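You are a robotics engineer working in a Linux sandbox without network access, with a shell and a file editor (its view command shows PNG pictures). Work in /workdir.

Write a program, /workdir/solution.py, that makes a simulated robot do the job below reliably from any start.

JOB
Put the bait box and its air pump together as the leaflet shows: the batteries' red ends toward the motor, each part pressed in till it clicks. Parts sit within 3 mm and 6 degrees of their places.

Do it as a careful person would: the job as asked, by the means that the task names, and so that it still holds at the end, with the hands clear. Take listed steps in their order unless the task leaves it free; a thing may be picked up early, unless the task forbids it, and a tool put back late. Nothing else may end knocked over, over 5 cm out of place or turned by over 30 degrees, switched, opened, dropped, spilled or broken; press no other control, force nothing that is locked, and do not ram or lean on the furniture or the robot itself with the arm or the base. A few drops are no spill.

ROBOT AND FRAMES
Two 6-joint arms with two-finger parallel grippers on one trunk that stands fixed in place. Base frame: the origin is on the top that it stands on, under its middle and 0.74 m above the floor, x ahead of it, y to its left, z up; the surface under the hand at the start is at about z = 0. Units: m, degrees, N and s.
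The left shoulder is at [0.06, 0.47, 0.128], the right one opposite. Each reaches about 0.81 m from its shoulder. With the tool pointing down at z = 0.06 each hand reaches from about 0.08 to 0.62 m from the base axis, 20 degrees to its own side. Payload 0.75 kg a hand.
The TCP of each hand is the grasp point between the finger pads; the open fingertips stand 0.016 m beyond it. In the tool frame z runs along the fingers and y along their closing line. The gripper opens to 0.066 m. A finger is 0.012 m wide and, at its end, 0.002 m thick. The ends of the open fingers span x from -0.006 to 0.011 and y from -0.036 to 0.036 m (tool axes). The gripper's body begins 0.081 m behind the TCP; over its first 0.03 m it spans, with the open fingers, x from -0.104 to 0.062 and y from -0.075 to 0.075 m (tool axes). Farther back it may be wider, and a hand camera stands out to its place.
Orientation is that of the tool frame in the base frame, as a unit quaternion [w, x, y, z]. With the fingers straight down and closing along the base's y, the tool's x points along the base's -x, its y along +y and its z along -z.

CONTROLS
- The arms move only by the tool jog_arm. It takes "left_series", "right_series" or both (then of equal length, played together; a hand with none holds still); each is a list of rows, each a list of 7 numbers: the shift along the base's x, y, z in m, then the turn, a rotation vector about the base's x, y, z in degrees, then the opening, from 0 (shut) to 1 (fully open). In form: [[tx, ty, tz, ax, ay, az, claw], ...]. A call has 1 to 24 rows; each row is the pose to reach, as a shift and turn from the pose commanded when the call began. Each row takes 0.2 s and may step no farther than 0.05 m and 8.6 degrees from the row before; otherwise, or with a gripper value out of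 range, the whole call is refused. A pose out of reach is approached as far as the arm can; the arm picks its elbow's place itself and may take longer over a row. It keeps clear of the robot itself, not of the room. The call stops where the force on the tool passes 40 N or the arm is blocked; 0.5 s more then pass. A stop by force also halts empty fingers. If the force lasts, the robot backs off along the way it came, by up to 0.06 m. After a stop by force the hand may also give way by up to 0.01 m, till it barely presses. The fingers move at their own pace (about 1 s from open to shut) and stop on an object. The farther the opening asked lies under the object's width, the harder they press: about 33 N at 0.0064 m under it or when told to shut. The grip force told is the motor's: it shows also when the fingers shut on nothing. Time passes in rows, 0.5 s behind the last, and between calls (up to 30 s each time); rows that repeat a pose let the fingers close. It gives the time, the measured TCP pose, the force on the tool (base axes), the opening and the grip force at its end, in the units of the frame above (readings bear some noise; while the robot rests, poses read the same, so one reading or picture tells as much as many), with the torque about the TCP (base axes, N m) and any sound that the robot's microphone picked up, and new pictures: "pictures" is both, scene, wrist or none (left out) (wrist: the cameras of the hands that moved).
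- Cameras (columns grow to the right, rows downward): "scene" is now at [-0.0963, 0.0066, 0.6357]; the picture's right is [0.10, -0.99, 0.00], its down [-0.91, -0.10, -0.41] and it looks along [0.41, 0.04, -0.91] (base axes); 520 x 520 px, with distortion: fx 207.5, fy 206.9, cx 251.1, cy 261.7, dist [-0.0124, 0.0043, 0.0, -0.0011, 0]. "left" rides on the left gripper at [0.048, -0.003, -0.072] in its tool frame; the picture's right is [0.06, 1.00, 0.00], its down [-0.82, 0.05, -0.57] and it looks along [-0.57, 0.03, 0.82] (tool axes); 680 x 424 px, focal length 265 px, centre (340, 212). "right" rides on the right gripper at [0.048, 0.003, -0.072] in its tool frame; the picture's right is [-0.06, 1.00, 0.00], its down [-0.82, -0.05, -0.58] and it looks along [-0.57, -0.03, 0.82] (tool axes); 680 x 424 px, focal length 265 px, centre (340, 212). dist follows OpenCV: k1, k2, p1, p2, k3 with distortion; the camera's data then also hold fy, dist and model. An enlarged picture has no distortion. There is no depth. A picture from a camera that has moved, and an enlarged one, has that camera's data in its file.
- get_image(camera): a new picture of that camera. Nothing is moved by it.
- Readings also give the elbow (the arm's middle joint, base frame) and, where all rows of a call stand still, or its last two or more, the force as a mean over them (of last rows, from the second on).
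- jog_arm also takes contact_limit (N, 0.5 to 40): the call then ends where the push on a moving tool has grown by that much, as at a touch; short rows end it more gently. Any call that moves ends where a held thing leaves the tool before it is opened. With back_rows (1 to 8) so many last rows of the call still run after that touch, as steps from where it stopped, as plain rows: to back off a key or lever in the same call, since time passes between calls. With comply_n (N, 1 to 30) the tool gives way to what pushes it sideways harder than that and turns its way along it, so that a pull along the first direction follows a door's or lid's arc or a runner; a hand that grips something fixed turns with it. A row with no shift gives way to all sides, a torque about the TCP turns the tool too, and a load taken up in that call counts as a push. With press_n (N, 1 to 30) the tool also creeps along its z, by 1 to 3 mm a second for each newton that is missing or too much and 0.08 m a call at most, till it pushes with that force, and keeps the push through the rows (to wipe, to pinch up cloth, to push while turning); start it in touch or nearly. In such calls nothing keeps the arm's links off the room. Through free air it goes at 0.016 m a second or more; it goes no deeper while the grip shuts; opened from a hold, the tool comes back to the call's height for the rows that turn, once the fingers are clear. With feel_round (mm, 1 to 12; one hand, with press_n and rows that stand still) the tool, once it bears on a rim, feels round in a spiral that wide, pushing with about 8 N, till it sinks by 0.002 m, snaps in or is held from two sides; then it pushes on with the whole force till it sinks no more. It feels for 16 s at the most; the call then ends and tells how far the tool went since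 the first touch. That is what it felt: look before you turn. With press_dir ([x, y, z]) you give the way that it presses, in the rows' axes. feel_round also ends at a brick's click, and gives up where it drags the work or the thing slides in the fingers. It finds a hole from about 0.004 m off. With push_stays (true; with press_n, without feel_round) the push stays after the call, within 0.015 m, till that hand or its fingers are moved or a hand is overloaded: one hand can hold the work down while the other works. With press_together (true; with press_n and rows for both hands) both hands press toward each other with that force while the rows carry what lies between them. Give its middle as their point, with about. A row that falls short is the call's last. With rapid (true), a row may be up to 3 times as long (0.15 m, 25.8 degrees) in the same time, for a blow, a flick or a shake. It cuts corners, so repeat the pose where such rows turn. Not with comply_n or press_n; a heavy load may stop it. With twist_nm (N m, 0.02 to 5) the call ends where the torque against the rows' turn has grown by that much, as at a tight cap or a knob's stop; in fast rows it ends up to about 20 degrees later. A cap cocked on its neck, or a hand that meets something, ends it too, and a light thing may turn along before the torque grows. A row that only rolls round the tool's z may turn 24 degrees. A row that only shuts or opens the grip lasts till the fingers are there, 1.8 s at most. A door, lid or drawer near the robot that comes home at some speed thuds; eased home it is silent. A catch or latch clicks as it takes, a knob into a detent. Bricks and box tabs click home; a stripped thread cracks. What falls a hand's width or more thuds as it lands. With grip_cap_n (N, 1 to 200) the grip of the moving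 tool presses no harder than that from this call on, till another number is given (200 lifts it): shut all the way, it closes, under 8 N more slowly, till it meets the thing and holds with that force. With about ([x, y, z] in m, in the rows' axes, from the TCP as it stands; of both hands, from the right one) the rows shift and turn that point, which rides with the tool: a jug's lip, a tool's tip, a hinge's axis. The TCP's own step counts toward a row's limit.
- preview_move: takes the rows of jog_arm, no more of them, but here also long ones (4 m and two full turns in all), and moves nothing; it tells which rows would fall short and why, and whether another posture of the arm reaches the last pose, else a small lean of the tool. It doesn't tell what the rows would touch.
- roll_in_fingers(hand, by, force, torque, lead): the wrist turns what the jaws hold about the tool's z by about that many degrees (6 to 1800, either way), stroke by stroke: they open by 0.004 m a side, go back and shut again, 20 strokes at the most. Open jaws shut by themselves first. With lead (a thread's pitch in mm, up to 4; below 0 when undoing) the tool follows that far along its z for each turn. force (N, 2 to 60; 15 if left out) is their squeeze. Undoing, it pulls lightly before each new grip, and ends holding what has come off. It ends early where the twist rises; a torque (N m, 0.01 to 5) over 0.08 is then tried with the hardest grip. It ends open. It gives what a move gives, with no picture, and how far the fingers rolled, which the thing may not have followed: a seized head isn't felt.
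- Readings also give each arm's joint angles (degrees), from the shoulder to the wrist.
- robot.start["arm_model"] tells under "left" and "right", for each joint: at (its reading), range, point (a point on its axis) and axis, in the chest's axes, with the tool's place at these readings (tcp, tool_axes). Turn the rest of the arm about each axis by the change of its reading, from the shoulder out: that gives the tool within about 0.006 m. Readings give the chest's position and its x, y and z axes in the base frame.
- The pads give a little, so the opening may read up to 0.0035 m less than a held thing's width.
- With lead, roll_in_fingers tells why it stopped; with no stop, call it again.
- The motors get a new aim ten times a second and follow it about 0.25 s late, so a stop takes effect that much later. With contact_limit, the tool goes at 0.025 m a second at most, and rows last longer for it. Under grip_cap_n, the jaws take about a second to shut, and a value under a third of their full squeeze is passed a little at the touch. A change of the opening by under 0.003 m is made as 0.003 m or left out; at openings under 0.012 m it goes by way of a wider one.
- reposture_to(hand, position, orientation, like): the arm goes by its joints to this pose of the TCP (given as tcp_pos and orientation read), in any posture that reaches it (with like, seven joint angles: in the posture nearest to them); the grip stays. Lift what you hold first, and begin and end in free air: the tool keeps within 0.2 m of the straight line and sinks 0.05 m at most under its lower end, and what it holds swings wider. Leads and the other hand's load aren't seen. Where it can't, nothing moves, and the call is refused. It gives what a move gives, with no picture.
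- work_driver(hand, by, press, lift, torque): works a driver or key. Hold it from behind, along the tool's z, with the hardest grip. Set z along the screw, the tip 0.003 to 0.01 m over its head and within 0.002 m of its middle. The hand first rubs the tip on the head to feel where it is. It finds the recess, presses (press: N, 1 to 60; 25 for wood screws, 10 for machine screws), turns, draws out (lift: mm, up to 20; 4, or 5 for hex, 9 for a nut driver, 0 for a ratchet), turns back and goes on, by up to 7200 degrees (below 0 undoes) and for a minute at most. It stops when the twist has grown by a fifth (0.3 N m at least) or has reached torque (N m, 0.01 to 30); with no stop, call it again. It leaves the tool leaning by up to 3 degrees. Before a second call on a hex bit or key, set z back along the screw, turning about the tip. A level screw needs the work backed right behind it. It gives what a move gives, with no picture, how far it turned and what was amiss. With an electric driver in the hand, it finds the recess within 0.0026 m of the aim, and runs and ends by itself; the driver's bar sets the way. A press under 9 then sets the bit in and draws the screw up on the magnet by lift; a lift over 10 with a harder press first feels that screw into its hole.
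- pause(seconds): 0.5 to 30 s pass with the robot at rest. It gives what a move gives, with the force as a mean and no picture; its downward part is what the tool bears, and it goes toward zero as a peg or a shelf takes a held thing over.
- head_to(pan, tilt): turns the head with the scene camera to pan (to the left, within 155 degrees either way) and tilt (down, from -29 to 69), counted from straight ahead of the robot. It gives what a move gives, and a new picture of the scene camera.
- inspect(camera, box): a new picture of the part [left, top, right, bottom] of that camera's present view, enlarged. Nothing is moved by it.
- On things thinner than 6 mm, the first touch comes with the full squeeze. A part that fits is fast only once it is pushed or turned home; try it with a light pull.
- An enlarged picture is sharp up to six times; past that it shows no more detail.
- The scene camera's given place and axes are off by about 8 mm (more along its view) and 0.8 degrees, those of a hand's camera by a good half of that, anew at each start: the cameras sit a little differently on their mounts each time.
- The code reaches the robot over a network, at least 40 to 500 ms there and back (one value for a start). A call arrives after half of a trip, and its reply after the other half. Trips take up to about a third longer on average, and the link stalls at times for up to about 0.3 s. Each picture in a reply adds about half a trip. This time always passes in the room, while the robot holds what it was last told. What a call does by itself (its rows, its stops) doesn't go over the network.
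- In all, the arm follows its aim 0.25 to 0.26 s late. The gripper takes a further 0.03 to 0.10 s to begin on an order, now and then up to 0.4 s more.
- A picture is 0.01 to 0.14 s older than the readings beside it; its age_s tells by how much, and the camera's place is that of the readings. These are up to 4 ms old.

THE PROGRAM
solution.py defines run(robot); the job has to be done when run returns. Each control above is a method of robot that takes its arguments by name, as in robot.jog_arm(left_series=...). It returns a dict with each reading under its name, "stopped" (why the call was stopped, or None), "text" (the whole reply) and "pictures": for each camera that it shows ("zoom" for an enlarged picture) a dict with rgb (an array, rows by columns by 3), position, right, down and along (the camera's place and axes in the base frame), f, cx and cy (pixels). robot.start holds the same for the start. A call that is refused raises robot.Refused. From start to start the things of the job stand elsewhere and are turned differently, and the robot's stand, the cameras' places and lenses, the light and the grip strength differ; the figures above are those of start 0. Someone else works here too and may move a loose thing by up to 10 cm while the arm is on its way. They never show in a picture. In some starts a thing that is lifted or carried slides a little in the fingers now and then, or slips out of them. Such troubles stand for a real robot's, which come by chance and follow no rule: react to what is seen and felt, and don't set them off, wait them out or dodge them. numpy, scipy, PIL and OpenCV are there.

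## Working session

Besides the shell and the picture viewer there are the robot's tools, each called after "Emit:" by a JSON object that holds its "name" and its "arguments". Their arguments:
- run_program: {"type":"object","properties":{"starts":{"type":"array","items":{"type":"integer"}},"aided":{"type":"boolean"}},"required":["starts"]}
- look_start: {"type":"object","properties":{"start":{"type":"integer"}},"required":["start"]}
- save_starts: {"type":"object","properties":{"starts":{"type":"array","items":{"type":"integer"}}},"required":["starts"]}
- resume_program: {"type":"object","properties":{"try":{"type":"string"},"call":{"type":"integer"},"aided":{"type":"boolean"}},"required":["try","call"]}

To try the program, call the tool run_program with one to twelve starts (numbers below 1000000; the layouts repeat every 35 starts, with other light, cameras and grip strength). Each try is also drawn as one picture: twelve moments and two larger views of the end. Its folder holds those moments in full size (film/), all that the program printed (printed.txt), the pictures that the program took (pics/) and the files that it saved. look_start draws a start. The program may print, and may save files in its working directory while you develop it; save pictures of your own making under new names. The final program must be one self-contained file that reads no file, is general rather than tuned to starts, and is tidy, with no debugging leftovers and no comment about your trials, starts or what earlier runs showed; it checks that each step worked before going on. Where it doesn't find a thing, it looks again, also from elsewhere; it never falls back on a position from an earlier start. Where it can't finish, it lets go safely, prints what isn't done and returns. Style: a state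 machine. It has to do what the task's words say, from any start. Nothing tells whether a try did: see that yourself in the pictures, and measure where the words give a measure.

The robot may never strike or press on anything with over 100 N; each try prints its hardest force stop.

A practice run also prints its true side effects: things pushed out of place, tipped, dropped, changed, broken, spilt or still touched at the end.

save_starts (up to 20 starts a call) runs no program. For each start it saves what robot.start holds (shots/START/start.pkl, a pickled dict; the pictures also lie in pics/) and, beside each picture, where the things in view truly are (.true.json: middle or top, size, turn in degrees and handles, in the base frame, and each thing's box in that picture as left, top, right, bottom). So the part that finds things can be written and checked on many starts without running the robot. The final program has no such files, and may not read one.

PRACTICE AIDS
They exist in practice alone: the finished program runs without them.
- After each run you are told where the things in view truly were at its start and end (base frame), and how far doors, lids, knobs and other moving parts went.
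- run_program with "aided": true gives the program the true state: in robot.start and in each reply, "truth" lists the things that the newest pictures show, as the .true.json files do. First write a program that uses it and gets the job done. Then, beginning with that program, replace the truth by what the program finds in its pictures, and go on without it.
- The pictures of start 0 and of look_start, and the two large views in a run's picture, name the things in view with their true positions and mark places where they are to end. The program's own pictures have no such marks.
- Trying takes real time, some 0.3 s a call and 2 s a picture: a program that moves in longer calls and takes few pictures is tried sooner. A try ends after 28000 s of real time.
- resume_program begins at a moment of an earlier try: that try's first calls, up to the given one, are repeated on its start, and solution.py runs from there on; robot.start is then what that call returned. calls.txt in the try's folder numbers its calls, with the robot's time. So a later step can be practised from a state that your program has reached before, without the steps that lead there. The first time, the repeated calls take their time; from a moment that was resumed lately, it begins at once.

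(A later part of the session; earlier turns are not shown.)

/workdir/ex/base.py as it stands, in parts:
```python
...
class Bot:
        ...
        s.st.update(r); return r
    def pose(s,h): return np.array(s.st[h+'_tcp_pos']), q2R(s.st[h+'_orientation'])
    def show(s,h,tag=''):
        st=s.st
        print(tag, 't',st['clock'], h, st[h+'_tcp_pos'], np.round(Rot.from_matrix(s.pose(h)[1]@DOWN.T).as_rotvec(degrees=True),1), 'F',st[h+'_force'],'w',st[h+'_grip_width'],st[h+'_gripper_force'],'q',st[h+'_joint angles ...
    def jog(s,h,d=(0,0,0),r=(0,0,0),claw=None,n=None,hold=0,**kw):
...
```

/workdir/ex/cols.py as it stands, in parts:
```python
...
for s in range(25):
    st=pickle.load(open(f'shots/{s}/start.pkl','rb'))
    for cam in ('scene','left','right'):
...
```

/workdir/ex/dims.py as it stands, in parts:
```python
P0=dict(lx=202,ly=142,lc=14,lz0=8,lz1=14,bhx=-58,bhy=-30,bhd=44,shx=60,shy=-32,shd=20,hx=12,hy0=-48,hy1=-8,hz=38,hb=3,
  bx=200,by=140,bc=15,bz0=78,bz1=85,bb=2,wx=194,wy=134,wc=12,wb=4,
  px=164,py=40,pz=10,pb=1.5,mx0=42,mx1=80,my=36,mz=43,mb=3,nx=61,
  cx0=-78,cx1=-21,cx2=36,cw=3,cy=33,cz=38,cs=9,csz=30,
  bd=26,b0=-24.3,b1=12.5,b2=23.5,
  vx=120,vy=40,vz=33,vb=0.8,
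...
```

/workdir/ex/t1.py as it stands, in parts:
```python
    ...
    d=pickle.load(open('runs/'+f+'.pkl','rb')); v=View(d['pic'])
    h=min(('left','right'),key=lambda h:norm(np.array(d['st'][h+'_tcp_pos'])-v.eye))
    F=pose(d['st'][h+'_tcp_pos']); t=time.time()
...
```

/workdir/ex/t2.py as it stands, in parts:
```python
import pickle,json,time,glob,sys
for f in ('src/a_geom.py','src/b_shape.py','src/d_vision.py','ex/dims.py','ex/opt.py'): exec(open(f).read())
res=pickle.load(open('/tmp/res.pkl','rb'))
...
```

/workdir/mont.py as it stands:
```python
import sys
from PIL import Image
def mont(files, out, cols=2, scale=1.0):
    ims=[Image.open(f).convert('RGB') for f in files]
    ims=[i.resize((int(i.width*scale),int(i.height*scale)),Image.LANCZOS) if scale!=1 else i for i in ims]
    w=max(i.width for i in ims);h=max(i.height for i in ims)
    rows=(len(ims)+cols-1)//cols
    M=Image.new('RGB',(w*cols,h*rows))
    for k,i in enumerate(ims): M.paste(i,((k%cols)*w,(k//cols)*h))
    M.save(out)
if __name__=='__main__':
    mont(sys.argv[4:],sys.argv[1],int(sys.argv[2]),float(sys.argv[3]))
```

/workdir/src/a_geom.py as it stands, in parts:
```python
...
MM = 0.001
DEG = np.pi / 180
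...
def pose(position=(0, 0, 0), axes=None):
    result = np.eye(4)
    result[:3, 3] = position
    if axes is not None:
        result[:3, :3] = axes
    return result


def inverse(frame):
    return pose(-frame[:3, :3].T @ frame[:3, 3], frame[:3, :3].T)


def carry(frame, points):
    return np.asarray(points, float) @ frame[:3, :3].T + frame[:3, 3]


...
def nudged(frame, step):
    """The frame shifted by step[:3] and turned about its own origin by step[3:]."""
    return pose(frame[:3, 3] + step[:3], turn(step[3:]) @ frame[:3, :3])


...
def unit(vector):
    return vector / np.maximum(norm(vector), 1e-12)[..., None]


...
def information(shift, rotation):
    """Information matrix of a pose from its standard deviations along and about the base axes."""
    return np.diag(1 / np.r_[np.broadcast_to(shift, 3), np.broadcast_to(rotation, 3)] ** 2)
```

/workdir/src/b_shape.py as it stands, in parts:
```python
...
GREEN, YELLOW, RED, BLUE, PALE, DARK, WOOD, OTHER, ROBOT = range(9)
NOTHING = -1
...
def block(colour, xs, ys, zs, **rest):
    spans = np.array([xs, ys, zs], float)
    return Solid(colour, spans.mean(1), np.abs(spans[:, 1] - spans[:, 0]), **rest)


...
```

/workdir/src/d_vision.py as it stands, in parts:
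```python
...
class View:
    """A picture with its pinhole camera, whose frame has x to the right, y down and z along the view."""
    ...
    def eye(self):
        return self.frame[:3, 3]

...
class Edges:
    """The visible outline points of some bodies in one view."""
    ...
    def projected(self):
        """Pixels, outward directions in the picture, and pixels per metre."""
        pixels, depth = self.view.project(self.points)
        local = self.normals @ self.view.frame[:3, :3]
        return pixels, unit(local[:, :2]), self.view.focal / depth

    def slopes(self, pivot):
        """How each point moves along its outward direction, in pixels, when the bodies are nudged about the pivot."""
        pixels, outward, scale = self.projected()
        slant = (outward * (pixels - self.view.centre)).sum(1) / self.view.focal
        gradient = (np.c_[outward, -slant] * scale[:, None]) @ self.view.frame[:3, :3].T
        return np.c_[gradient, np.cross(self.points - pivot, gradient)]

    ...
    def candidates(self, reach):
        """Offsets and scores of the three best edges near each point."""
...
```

View /workdir/v/a.png

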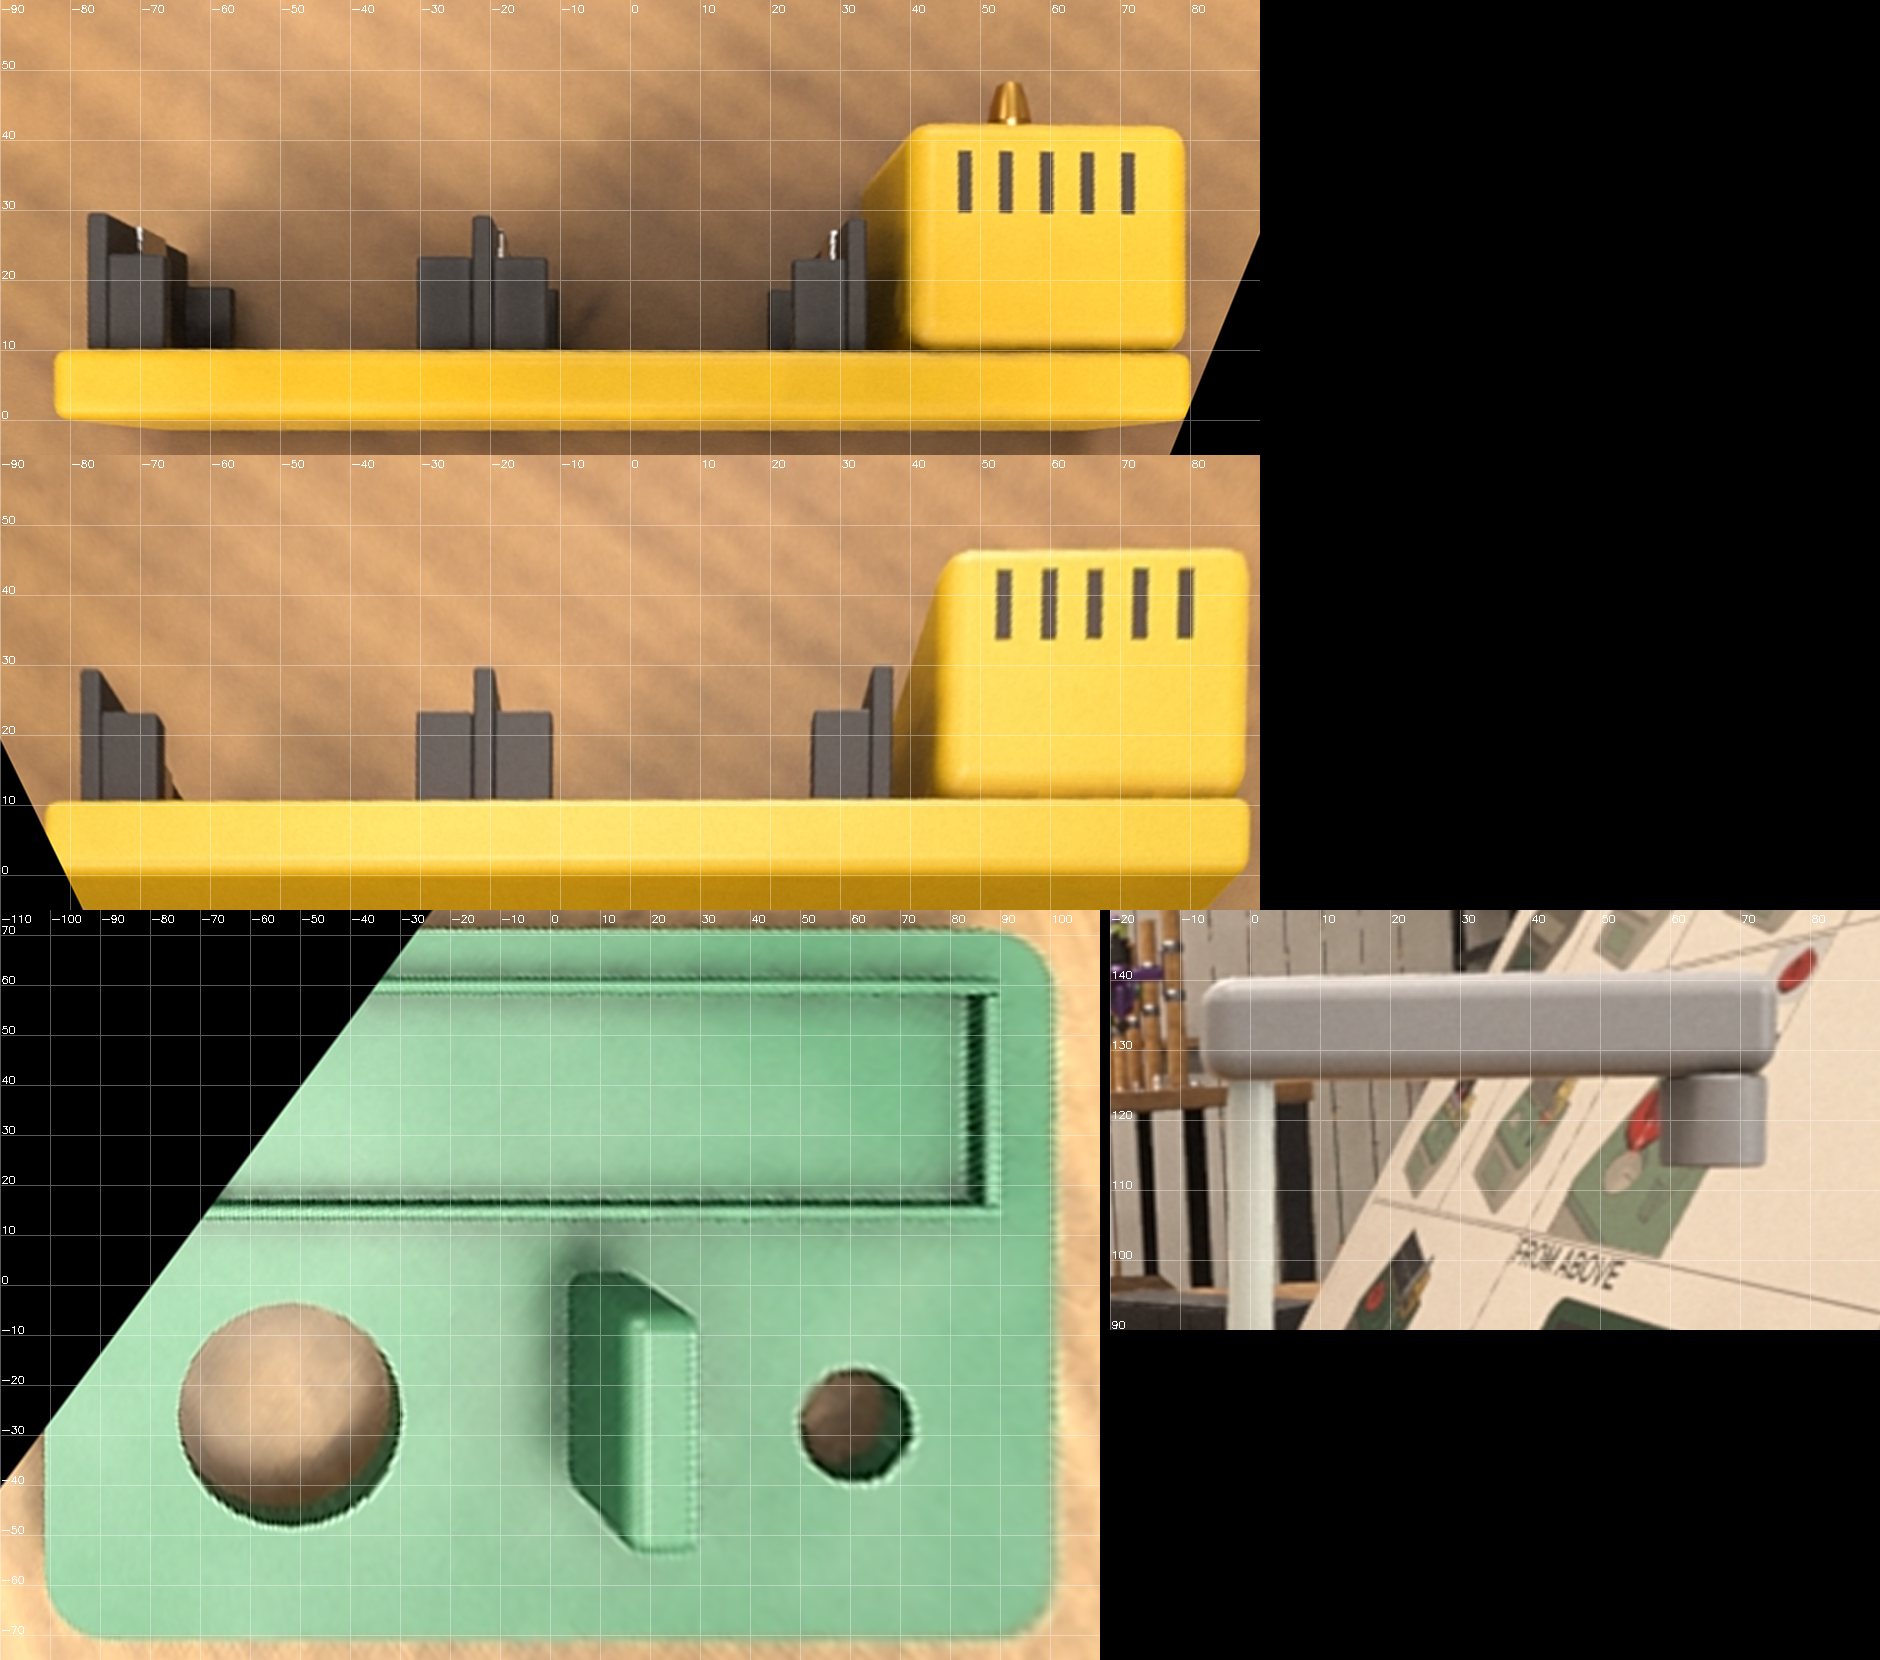

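View /workdir/v/a.png

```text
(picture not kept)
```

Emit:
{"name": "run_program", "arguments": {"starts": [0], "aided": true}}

```text
start 0: the program ran to its end; ended at 35 s after 27 calls; force stops 0; side effects: none; picture: runs/006_start0/film.png
truly, at the start (base frame, m): bait box middle [0.191, 0.009, 0.043], turned -178.0 degrees; bait box lid middle [0.264, 0.24, 0.019], turned -22.0 degrees; air pump middle [0.132, -0.223, 0.02], turned 55.0 degrees; battery middle [0.365, 0.028, 0.013], turned 72.0 degrees; battery middle [0.313, -0.291, 0.013], turned 130.0 degrees; battery cover middle [0.503, 0.295, 0.017], turned -48.0 degrees; air pipe middle [0.464, -0.286, 0.077], turned -91.0 degrees; hatch plug middle [0.448, -0.051, 0.015], turned 121.0 degrees; parts stand middle [0.43, -0.235, 0.025], turned -91.0 degrees
truly, at the end (base frame, m): bait box middle [0.191, 0.009, 0.043], turned -178.0 degrees; bait box lid middle [0.264, 0.24, 0.019], turned -22.0 degrees; air pump middle [0.132, -0.223, 0.02], turned 55.0 degrees; battery middle [0.365, 0.028, 0.013], turned 72.0 degrees; battery middle [0.313, -0.291, 0.013], turned 130.0 degrees; battery cover middle [0.503, 0.295, 0.017], turned -48.0 degrees; air pipe middle [0.464, -0.286, 0.077], turned -91.0 degrees; hatch plug middle [0.448, -0.051, 0.015], turned 121.0 degrees; parts stand middle [0.43, -0.235, 0.025], turned -91.0 degrees; bait box leaflet middle [0.605, -0.036, 0.133], turned -91.0 degrees
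 t 1.8 left [0.395, 0.4695, 0.2031] [0.1 0.8 0. ] F [1.8, 1.0, 1.4] w 0.0659 0.0 q [0.2, -3.8, 0.0, 99.3, -0.1, 85.4, 0.1] None
 t 4.5 left [0.3949, 0.4695, 0.203] [0.1 0.8 0. ] F [2.2, -0.4, 0.4] w 0.05 0.1 q [0.2, -3.8, 0.0, 99.3, -0.1, 85.4, 0.1] None
 t 7.8 left [0.3948, 0.4695, 0.2029] [0.1 0.8 0. ] F [0.7, 0.2, 1.4] w 0.0329 0.2 q [0.2, -3.8, 0.0, 99.3, -0.1, 85.4, 0.1] None
 t 10.5 left [0.3949, 0.4695, 0.203] [0.1 0.8 0. ] F [-3.1, -0.1, -2.2] w 0.017 0.2 q [0.2, -3.8, 0.0, 99.3, -0.1, 85.4, 0.1] None
 t 13.3 left [0.3949, 0.4695, 0.203] [0.1 0.8 0. ] F [1.6, -0.7, 0.7] w 0.0 26.6 q [0.2, -3.8, 0.0, 99.3, -0.1, 85.4, 0.1] None
g0 t 24.4 right [0.2979, -0.115, 0.2107] [ 76.3 -76.2  65. ] F [-2.3, -0.8, 2.8] w 0.0659 0.0 q [33.5, 8.5, 0.0, 133.8, 122.5, 78.4, -148.8] None
```

```bash
cd /workdir; R=$(ls -d runs/*/ | tail -1); echo $R; python3 mont.py v/b.png 2 1 $R/fl[024].png $R/flz0.png $R/g?z.png
```

```text
runs/006_start0/
```

View /workdir/v/b.png

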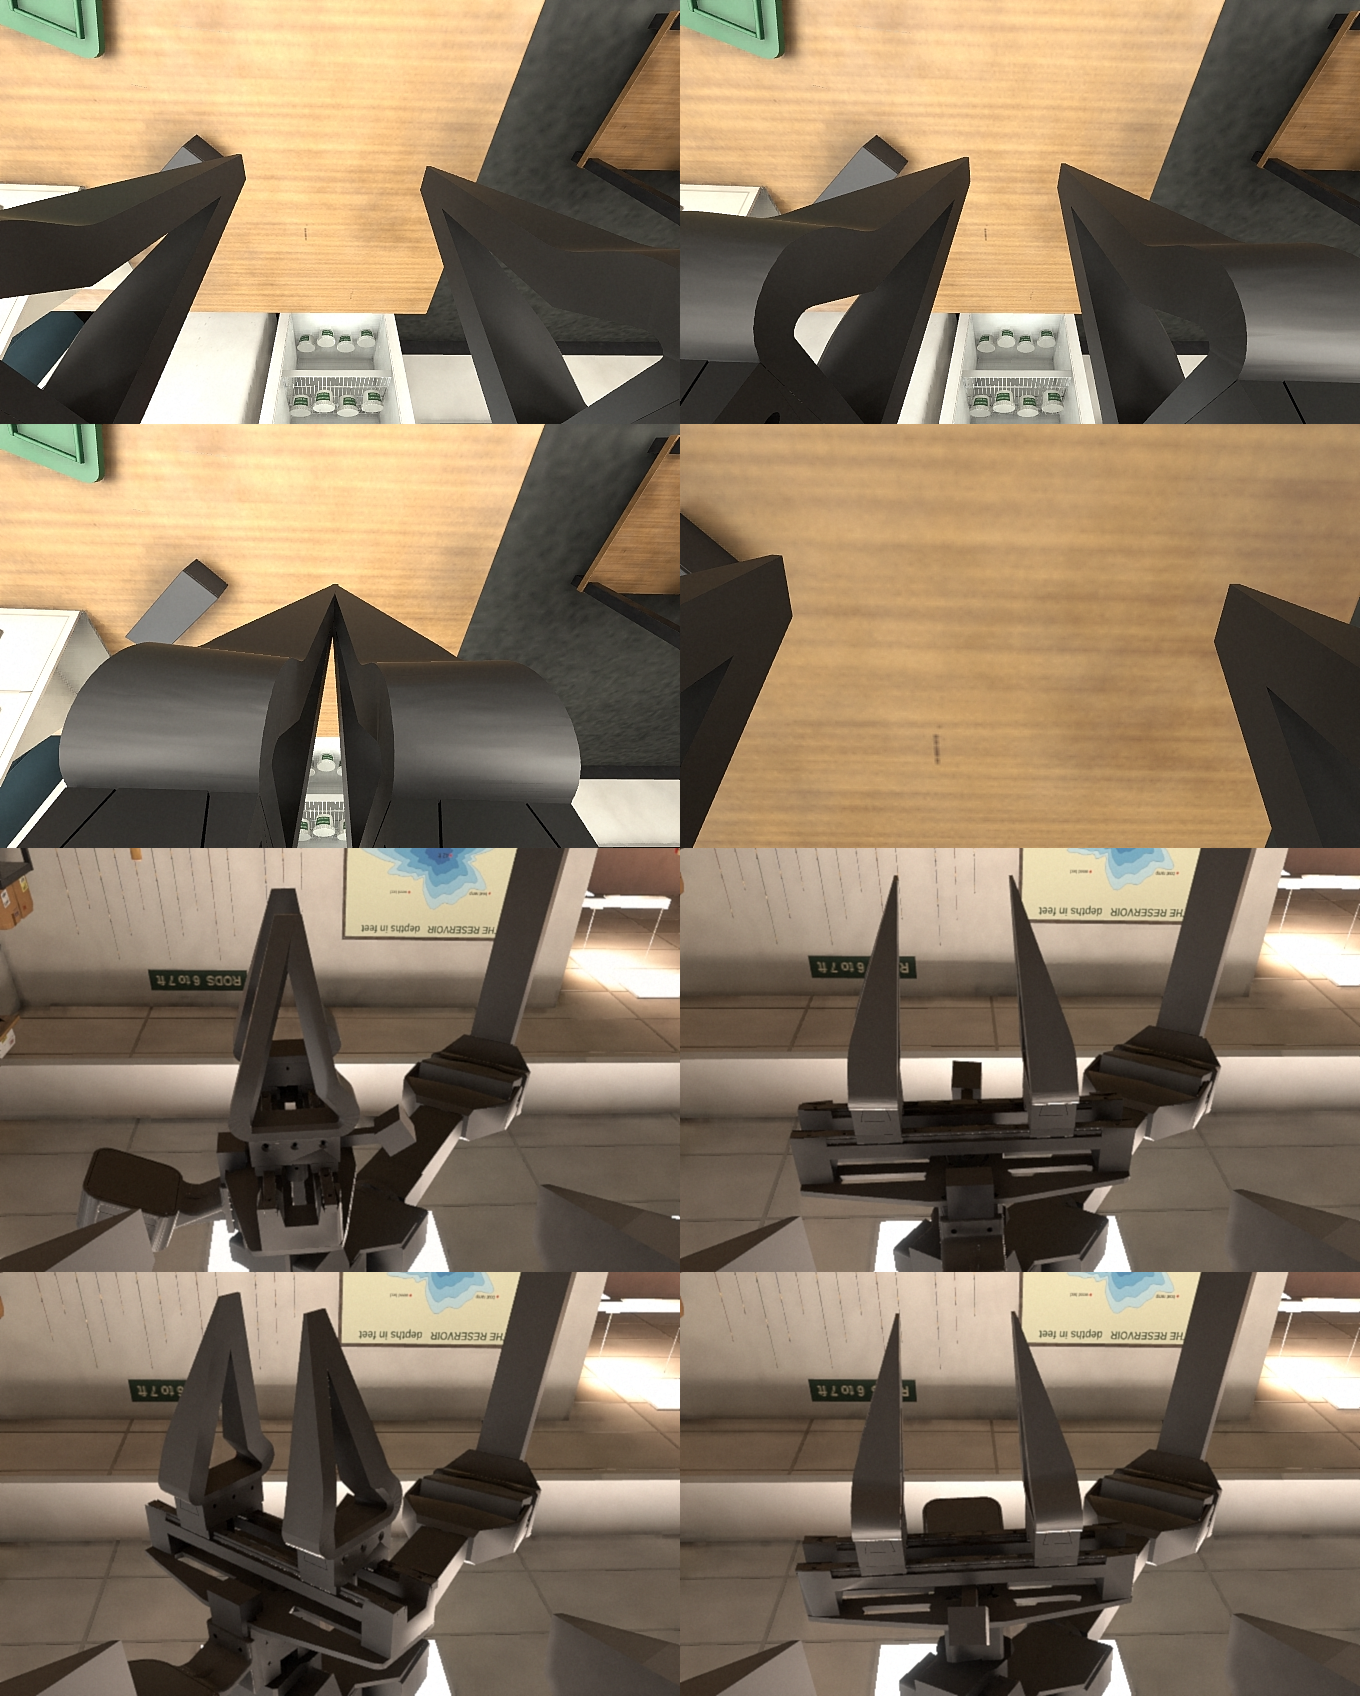

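```bash
cd /workdir; cat >> ex/dims.py <<'EOF'
P0.update(lc=13,lz0=7,bhd=45,shd=23,hx0=4,hx1=16,pb=2,mx0=40,mx1=82,my=40,mz=44,mb=4,cx0=-77.3,cx1=-22,cx2=33.3,cw=2.5,cy=32,cz=30,cs=9.4,csz=24,bb=3,bc=14)
_old2=shapes
def shapes(P):
    S=_old2(P)
    S['box']=[block(PALE,(-bx/2,bx/2),(-by/2,by/2),(0,bz1),corner=bc,bevel=bb)]
    return S
EOF
sed -i "s/'by bc bz0 bb wx wy wc wb'/'by bc bz1 bb'/; s/(('pump',(0,1)),('lid',(3,4)),('box',(0,)),('plug',(0,)),('pipe',(0,1)))/(('box',(0,2)),('plug',(0,)),('pipe',(0,1)),('battery',(0,)))/" ex/t3.py; python3 ex/t3.py | tail -7
cat > ex/t4.py <<'EOF'
import pickle,json,time,glob,sys
for f in ('src/a_geom.py','src/b_shape.py','src/d_vision.py','ex/dims.py','ex/opt.py'): exec(open(f).read())
from scipy.optimize import least_squares
np.set_printoptions(precision=2,suppress=True,linewidth=200)
def tool(st,h):
    q=st[h+'_orientation']; return pose(st[h+'_tcp_pos'],Rotation.from_quat([*q[1:],q[0]]).as_matrix())
D=[]
for s in range(25):
    st=pickle.load(open(f'shots/{s}/start.pkl','rb'))
    for h in ('left','right'):
        v=View(st['pictures'][h]); v.frame=inverse(tool(st,h))@v.frame; D.append((v,st[h+'_grip_width'],(s,h)))
for k in range(4):
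    d=pickle.load(open(f'runs/006_start0/fl{k}.pkl','rb')); v=View(d['pic']); v.frame=inverse(tool(d['st'],'left'))@v.frame; D.append((v,d['st']['left_grip_width'],(0,'left')))
for h in('left','right'):
    Fs=[v.frame for v,_,k in D[:50] if k[1]==h]; print(h,np.mean(Fs,0)[:3]*1000,np.std(Fs,0)[:3].max(),[v.focal for v,_,k in D[:10]])
def edges(v,w,g):
    xf,xn,t,xa,ya,xe,ye=g; P=[];N=[]
    for s in (1,-1):
        pts=np.array([[xa,ya,-14],[xf,0,16],[xn,0,16],[xn,t,16],[xe,ye,-14]])*MM; pts[:,1]=s*(pts[:,1]+w/2); c=pts.mean(0)
        for a,b,n in ((0,1,20),(1,2,10),(3,4,20)):
            u=np.linspace(.08,.92,n)[:,None]; p=pts[a]+u*(pts[b]-pts[a]); m=unit(np.cross(pts[b]-pts[a],p-v.eye)); m*=np.sign(m@(pts[a]-c))[:,None]; P.append(p);N.append(m)
    P=np.vstack(P); return Edges(v,P,np.vstack(N),np.full(len(P),DARK),np.full(len(P),NOTHING),1.2*MM)
g=np.array([-4.5,5,1.5,-13,1.5,14,11.]); keys=sorted({k for _,_,k in D}); off={k:np.zeros(6) for k in keys}
def E(v,w,g,o):
    e=edges(v,w,g); e.points=carry(nudged(np.eye(4),o),e.points); return e
for reach,width in ((30,10),(20,6),(12,4),(8,2),(5,1),(4,1)):
    n=7+6*len(keys); H=np.zeros((n,n)); b=np.zeros(n); sh=[]
    for v,w,k in D:
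        e=E(v,w,g,off[k]); pix,out,sc=e.projected(); o,s=e.candidates(reach)
        J=np.c_[np.array([((E(v,w,g+.1*d,off[k]).projected()[0]-pix)*out).sum(1)/.1 for d in np.eye(7)]).T,e.slopes(np.zeros(3))]
        lk=s*np.exp(-.5*(o/width)**2); lk/=lk.sum(1,keepdims=True)+.05; i=keys.index(k); idx=np.r_[np.arange(7),7+6*i+np.arange(6)]
        H[np.ix_(idx,idx)]+=J.T@(J*lk.sum(1)[:,None]); b[idx]+=J.T@(lk*o).sum(1); sh.append(lk.sum(1).mean())
    for i,k in enumerate(keys):
        sl=slice(7+6*i,13+6*i); I=information(3*MM,.4*DEG); H[sl,sl]+=I; b[sl]-=I@off[k]
    H[:7,:7]+=np.eye(7)*.01; d=np.linalg.solve(H,b); g+=d[:7]
    for i,k in enumerate(keys): off[k]+=d[7+6*i:13+6*i]
    print(g,np.mean(sh))
O=np.array([off[k] for k in keys])/np.r_[[MM]*3,[DEG]*3]; print(O.mean(0),O.std(0),np.abs(O).max(0)); print(O[:6]); print(np.array(sh))
EOF
python3 ex/t4.py
```

```text
lc=13.06(0.26), lz0=6.69(0.14), bhx=-52.21(0.09), bhy=-26.11(0.09), bhd=45.03(0.13), shx=61.09(0.12), shy=-28.10(0.11), shd=22.95(0.15), hx0=2.19(1.24), hx1=16.10(1.38), hy0=-40.71(2.31), hy1=2.00(3.00), hz=37.49(0.78), ly=142.23(0.19)
py=40.29(0.29), pz=10.00(0.09), pb=2.34(0.33), mx0=40.18(0.10), mx1=82.23(0.13), my=39.81(0.34), mz=44.10(0.10), mb=4.36(0.28), cx0=-77.39(0.14), cx1=-22.07(0.08), cx2=33.16(0.08), cw=2.41(0.09), cy=31.76(0.20), cz=29.88(0.08), cs=9.38(0.04), csz=23.95(0.07)
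by=140.06(0.14), bc=14.14(0.33), bz1=83.15(1.01), bb=4.26(0.96)
vy=39.37(0.17), vz=34.86(0.21), vb=0.80(3.00)
g0=8.26(0.42), g1=10.37(0.35), gk=21.38(0.33), gs=39.00(0.68)
b0=-22.20(1.53), b1=12.16(1.52), b2=23.24(1.53)
iw=12.19(0.26), iy0=-5.66(0.32), iy1=72.32(0.38), iz0=127.65(0.14), ib=2.28(0.35), td=5.97(0.08), sd=13.31(0.24), sz=114.93(0.21)
left [[  60.49 -817.15 -573.24   47.39]
 [ 998.17   49.73   34.44   -2.84]
 [   0.36 -574.27  818.66  -71.28]] 0.0011870711162788616 [265.2, 265.2, 265.2, 265.2, 265.2, 265.2, 265.2, 265.2, 265.2, 265.2]
right [[ -59.95 -817.1  -573.37   47.64]
 [ 998.2   -48.92  -34.66    2.82]
 [   0.27 -574.41  818.56  -72.49]] 0.0012703850573679816 [265.2, 265.2, 265.2, 265.2, 265.2, 265.2, 265.2, 265.2, 265.2, 265.2]
[ -0.85   7.91   4.3  -20.59   6.11  12.    22.99] 0.8120807687133583
[ -1.3    1.87  20.55 -16.29   4.72  13.15  18.94] 0.849048647336069
[ -1.56   3.08  16.8  -15.54   4.38  13.97  15.6 ] 0.8262296079741821
[ -1.54   4.79  12.45 -11.64   2.56  13.75  16.17] 0.8053013566426498
[ -1.49   6.     9.51 -11.69   2.63  13.87  16.23] 0.766334166619871
[ -1.48   6.62   7.74 -11.79   2.7   14.02  15.95] 0.7712981113744299
[-0.01 -0.04 -1.43  0.03  0.02 -0.02] [4.23 2.19 4.8  0.27 0.44 1.2 ] [ 9.96  6.42 15.99  0.84  1.97  4.04]
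[[ -0.96  -1.85   0.2   -0.15  -0.25   0.44]
 [ -3.09   0.43  -3.81  -0.35  -0.12   3.66]
 [ -3.55  -2.13   2.14  -0.03  -0.18   0.04]
 [  4.92   1.75 -10.02   0.02  -0.58   1.51]
 [ -3.6   -2.72   3.17   0.13  -0.08   0.1 ]
 [  1.88  -0.97  -4.38  -0.18  -0.11   0.27]]
[0.78 0.72 0.82 0.39 0.84 0.91 0.92 0.92 0.83 0.86 0.94 0.94 0.93 0.95 0.55 0.54 0.44 0.88 0.95 0.94 0.95 0.91 0.58 0.94 0.92 0.93 0.74 0.92 0.41 0.52 0.75 0.94 0.47 0.74 0.55 0.71 0.9  0.91 0.46
 0.66 0.58 0.91 0.94 0.91 0.53 0.56 0.48 0.72 0.95 0.74 0.78 0.82 0.9  0.86]
```

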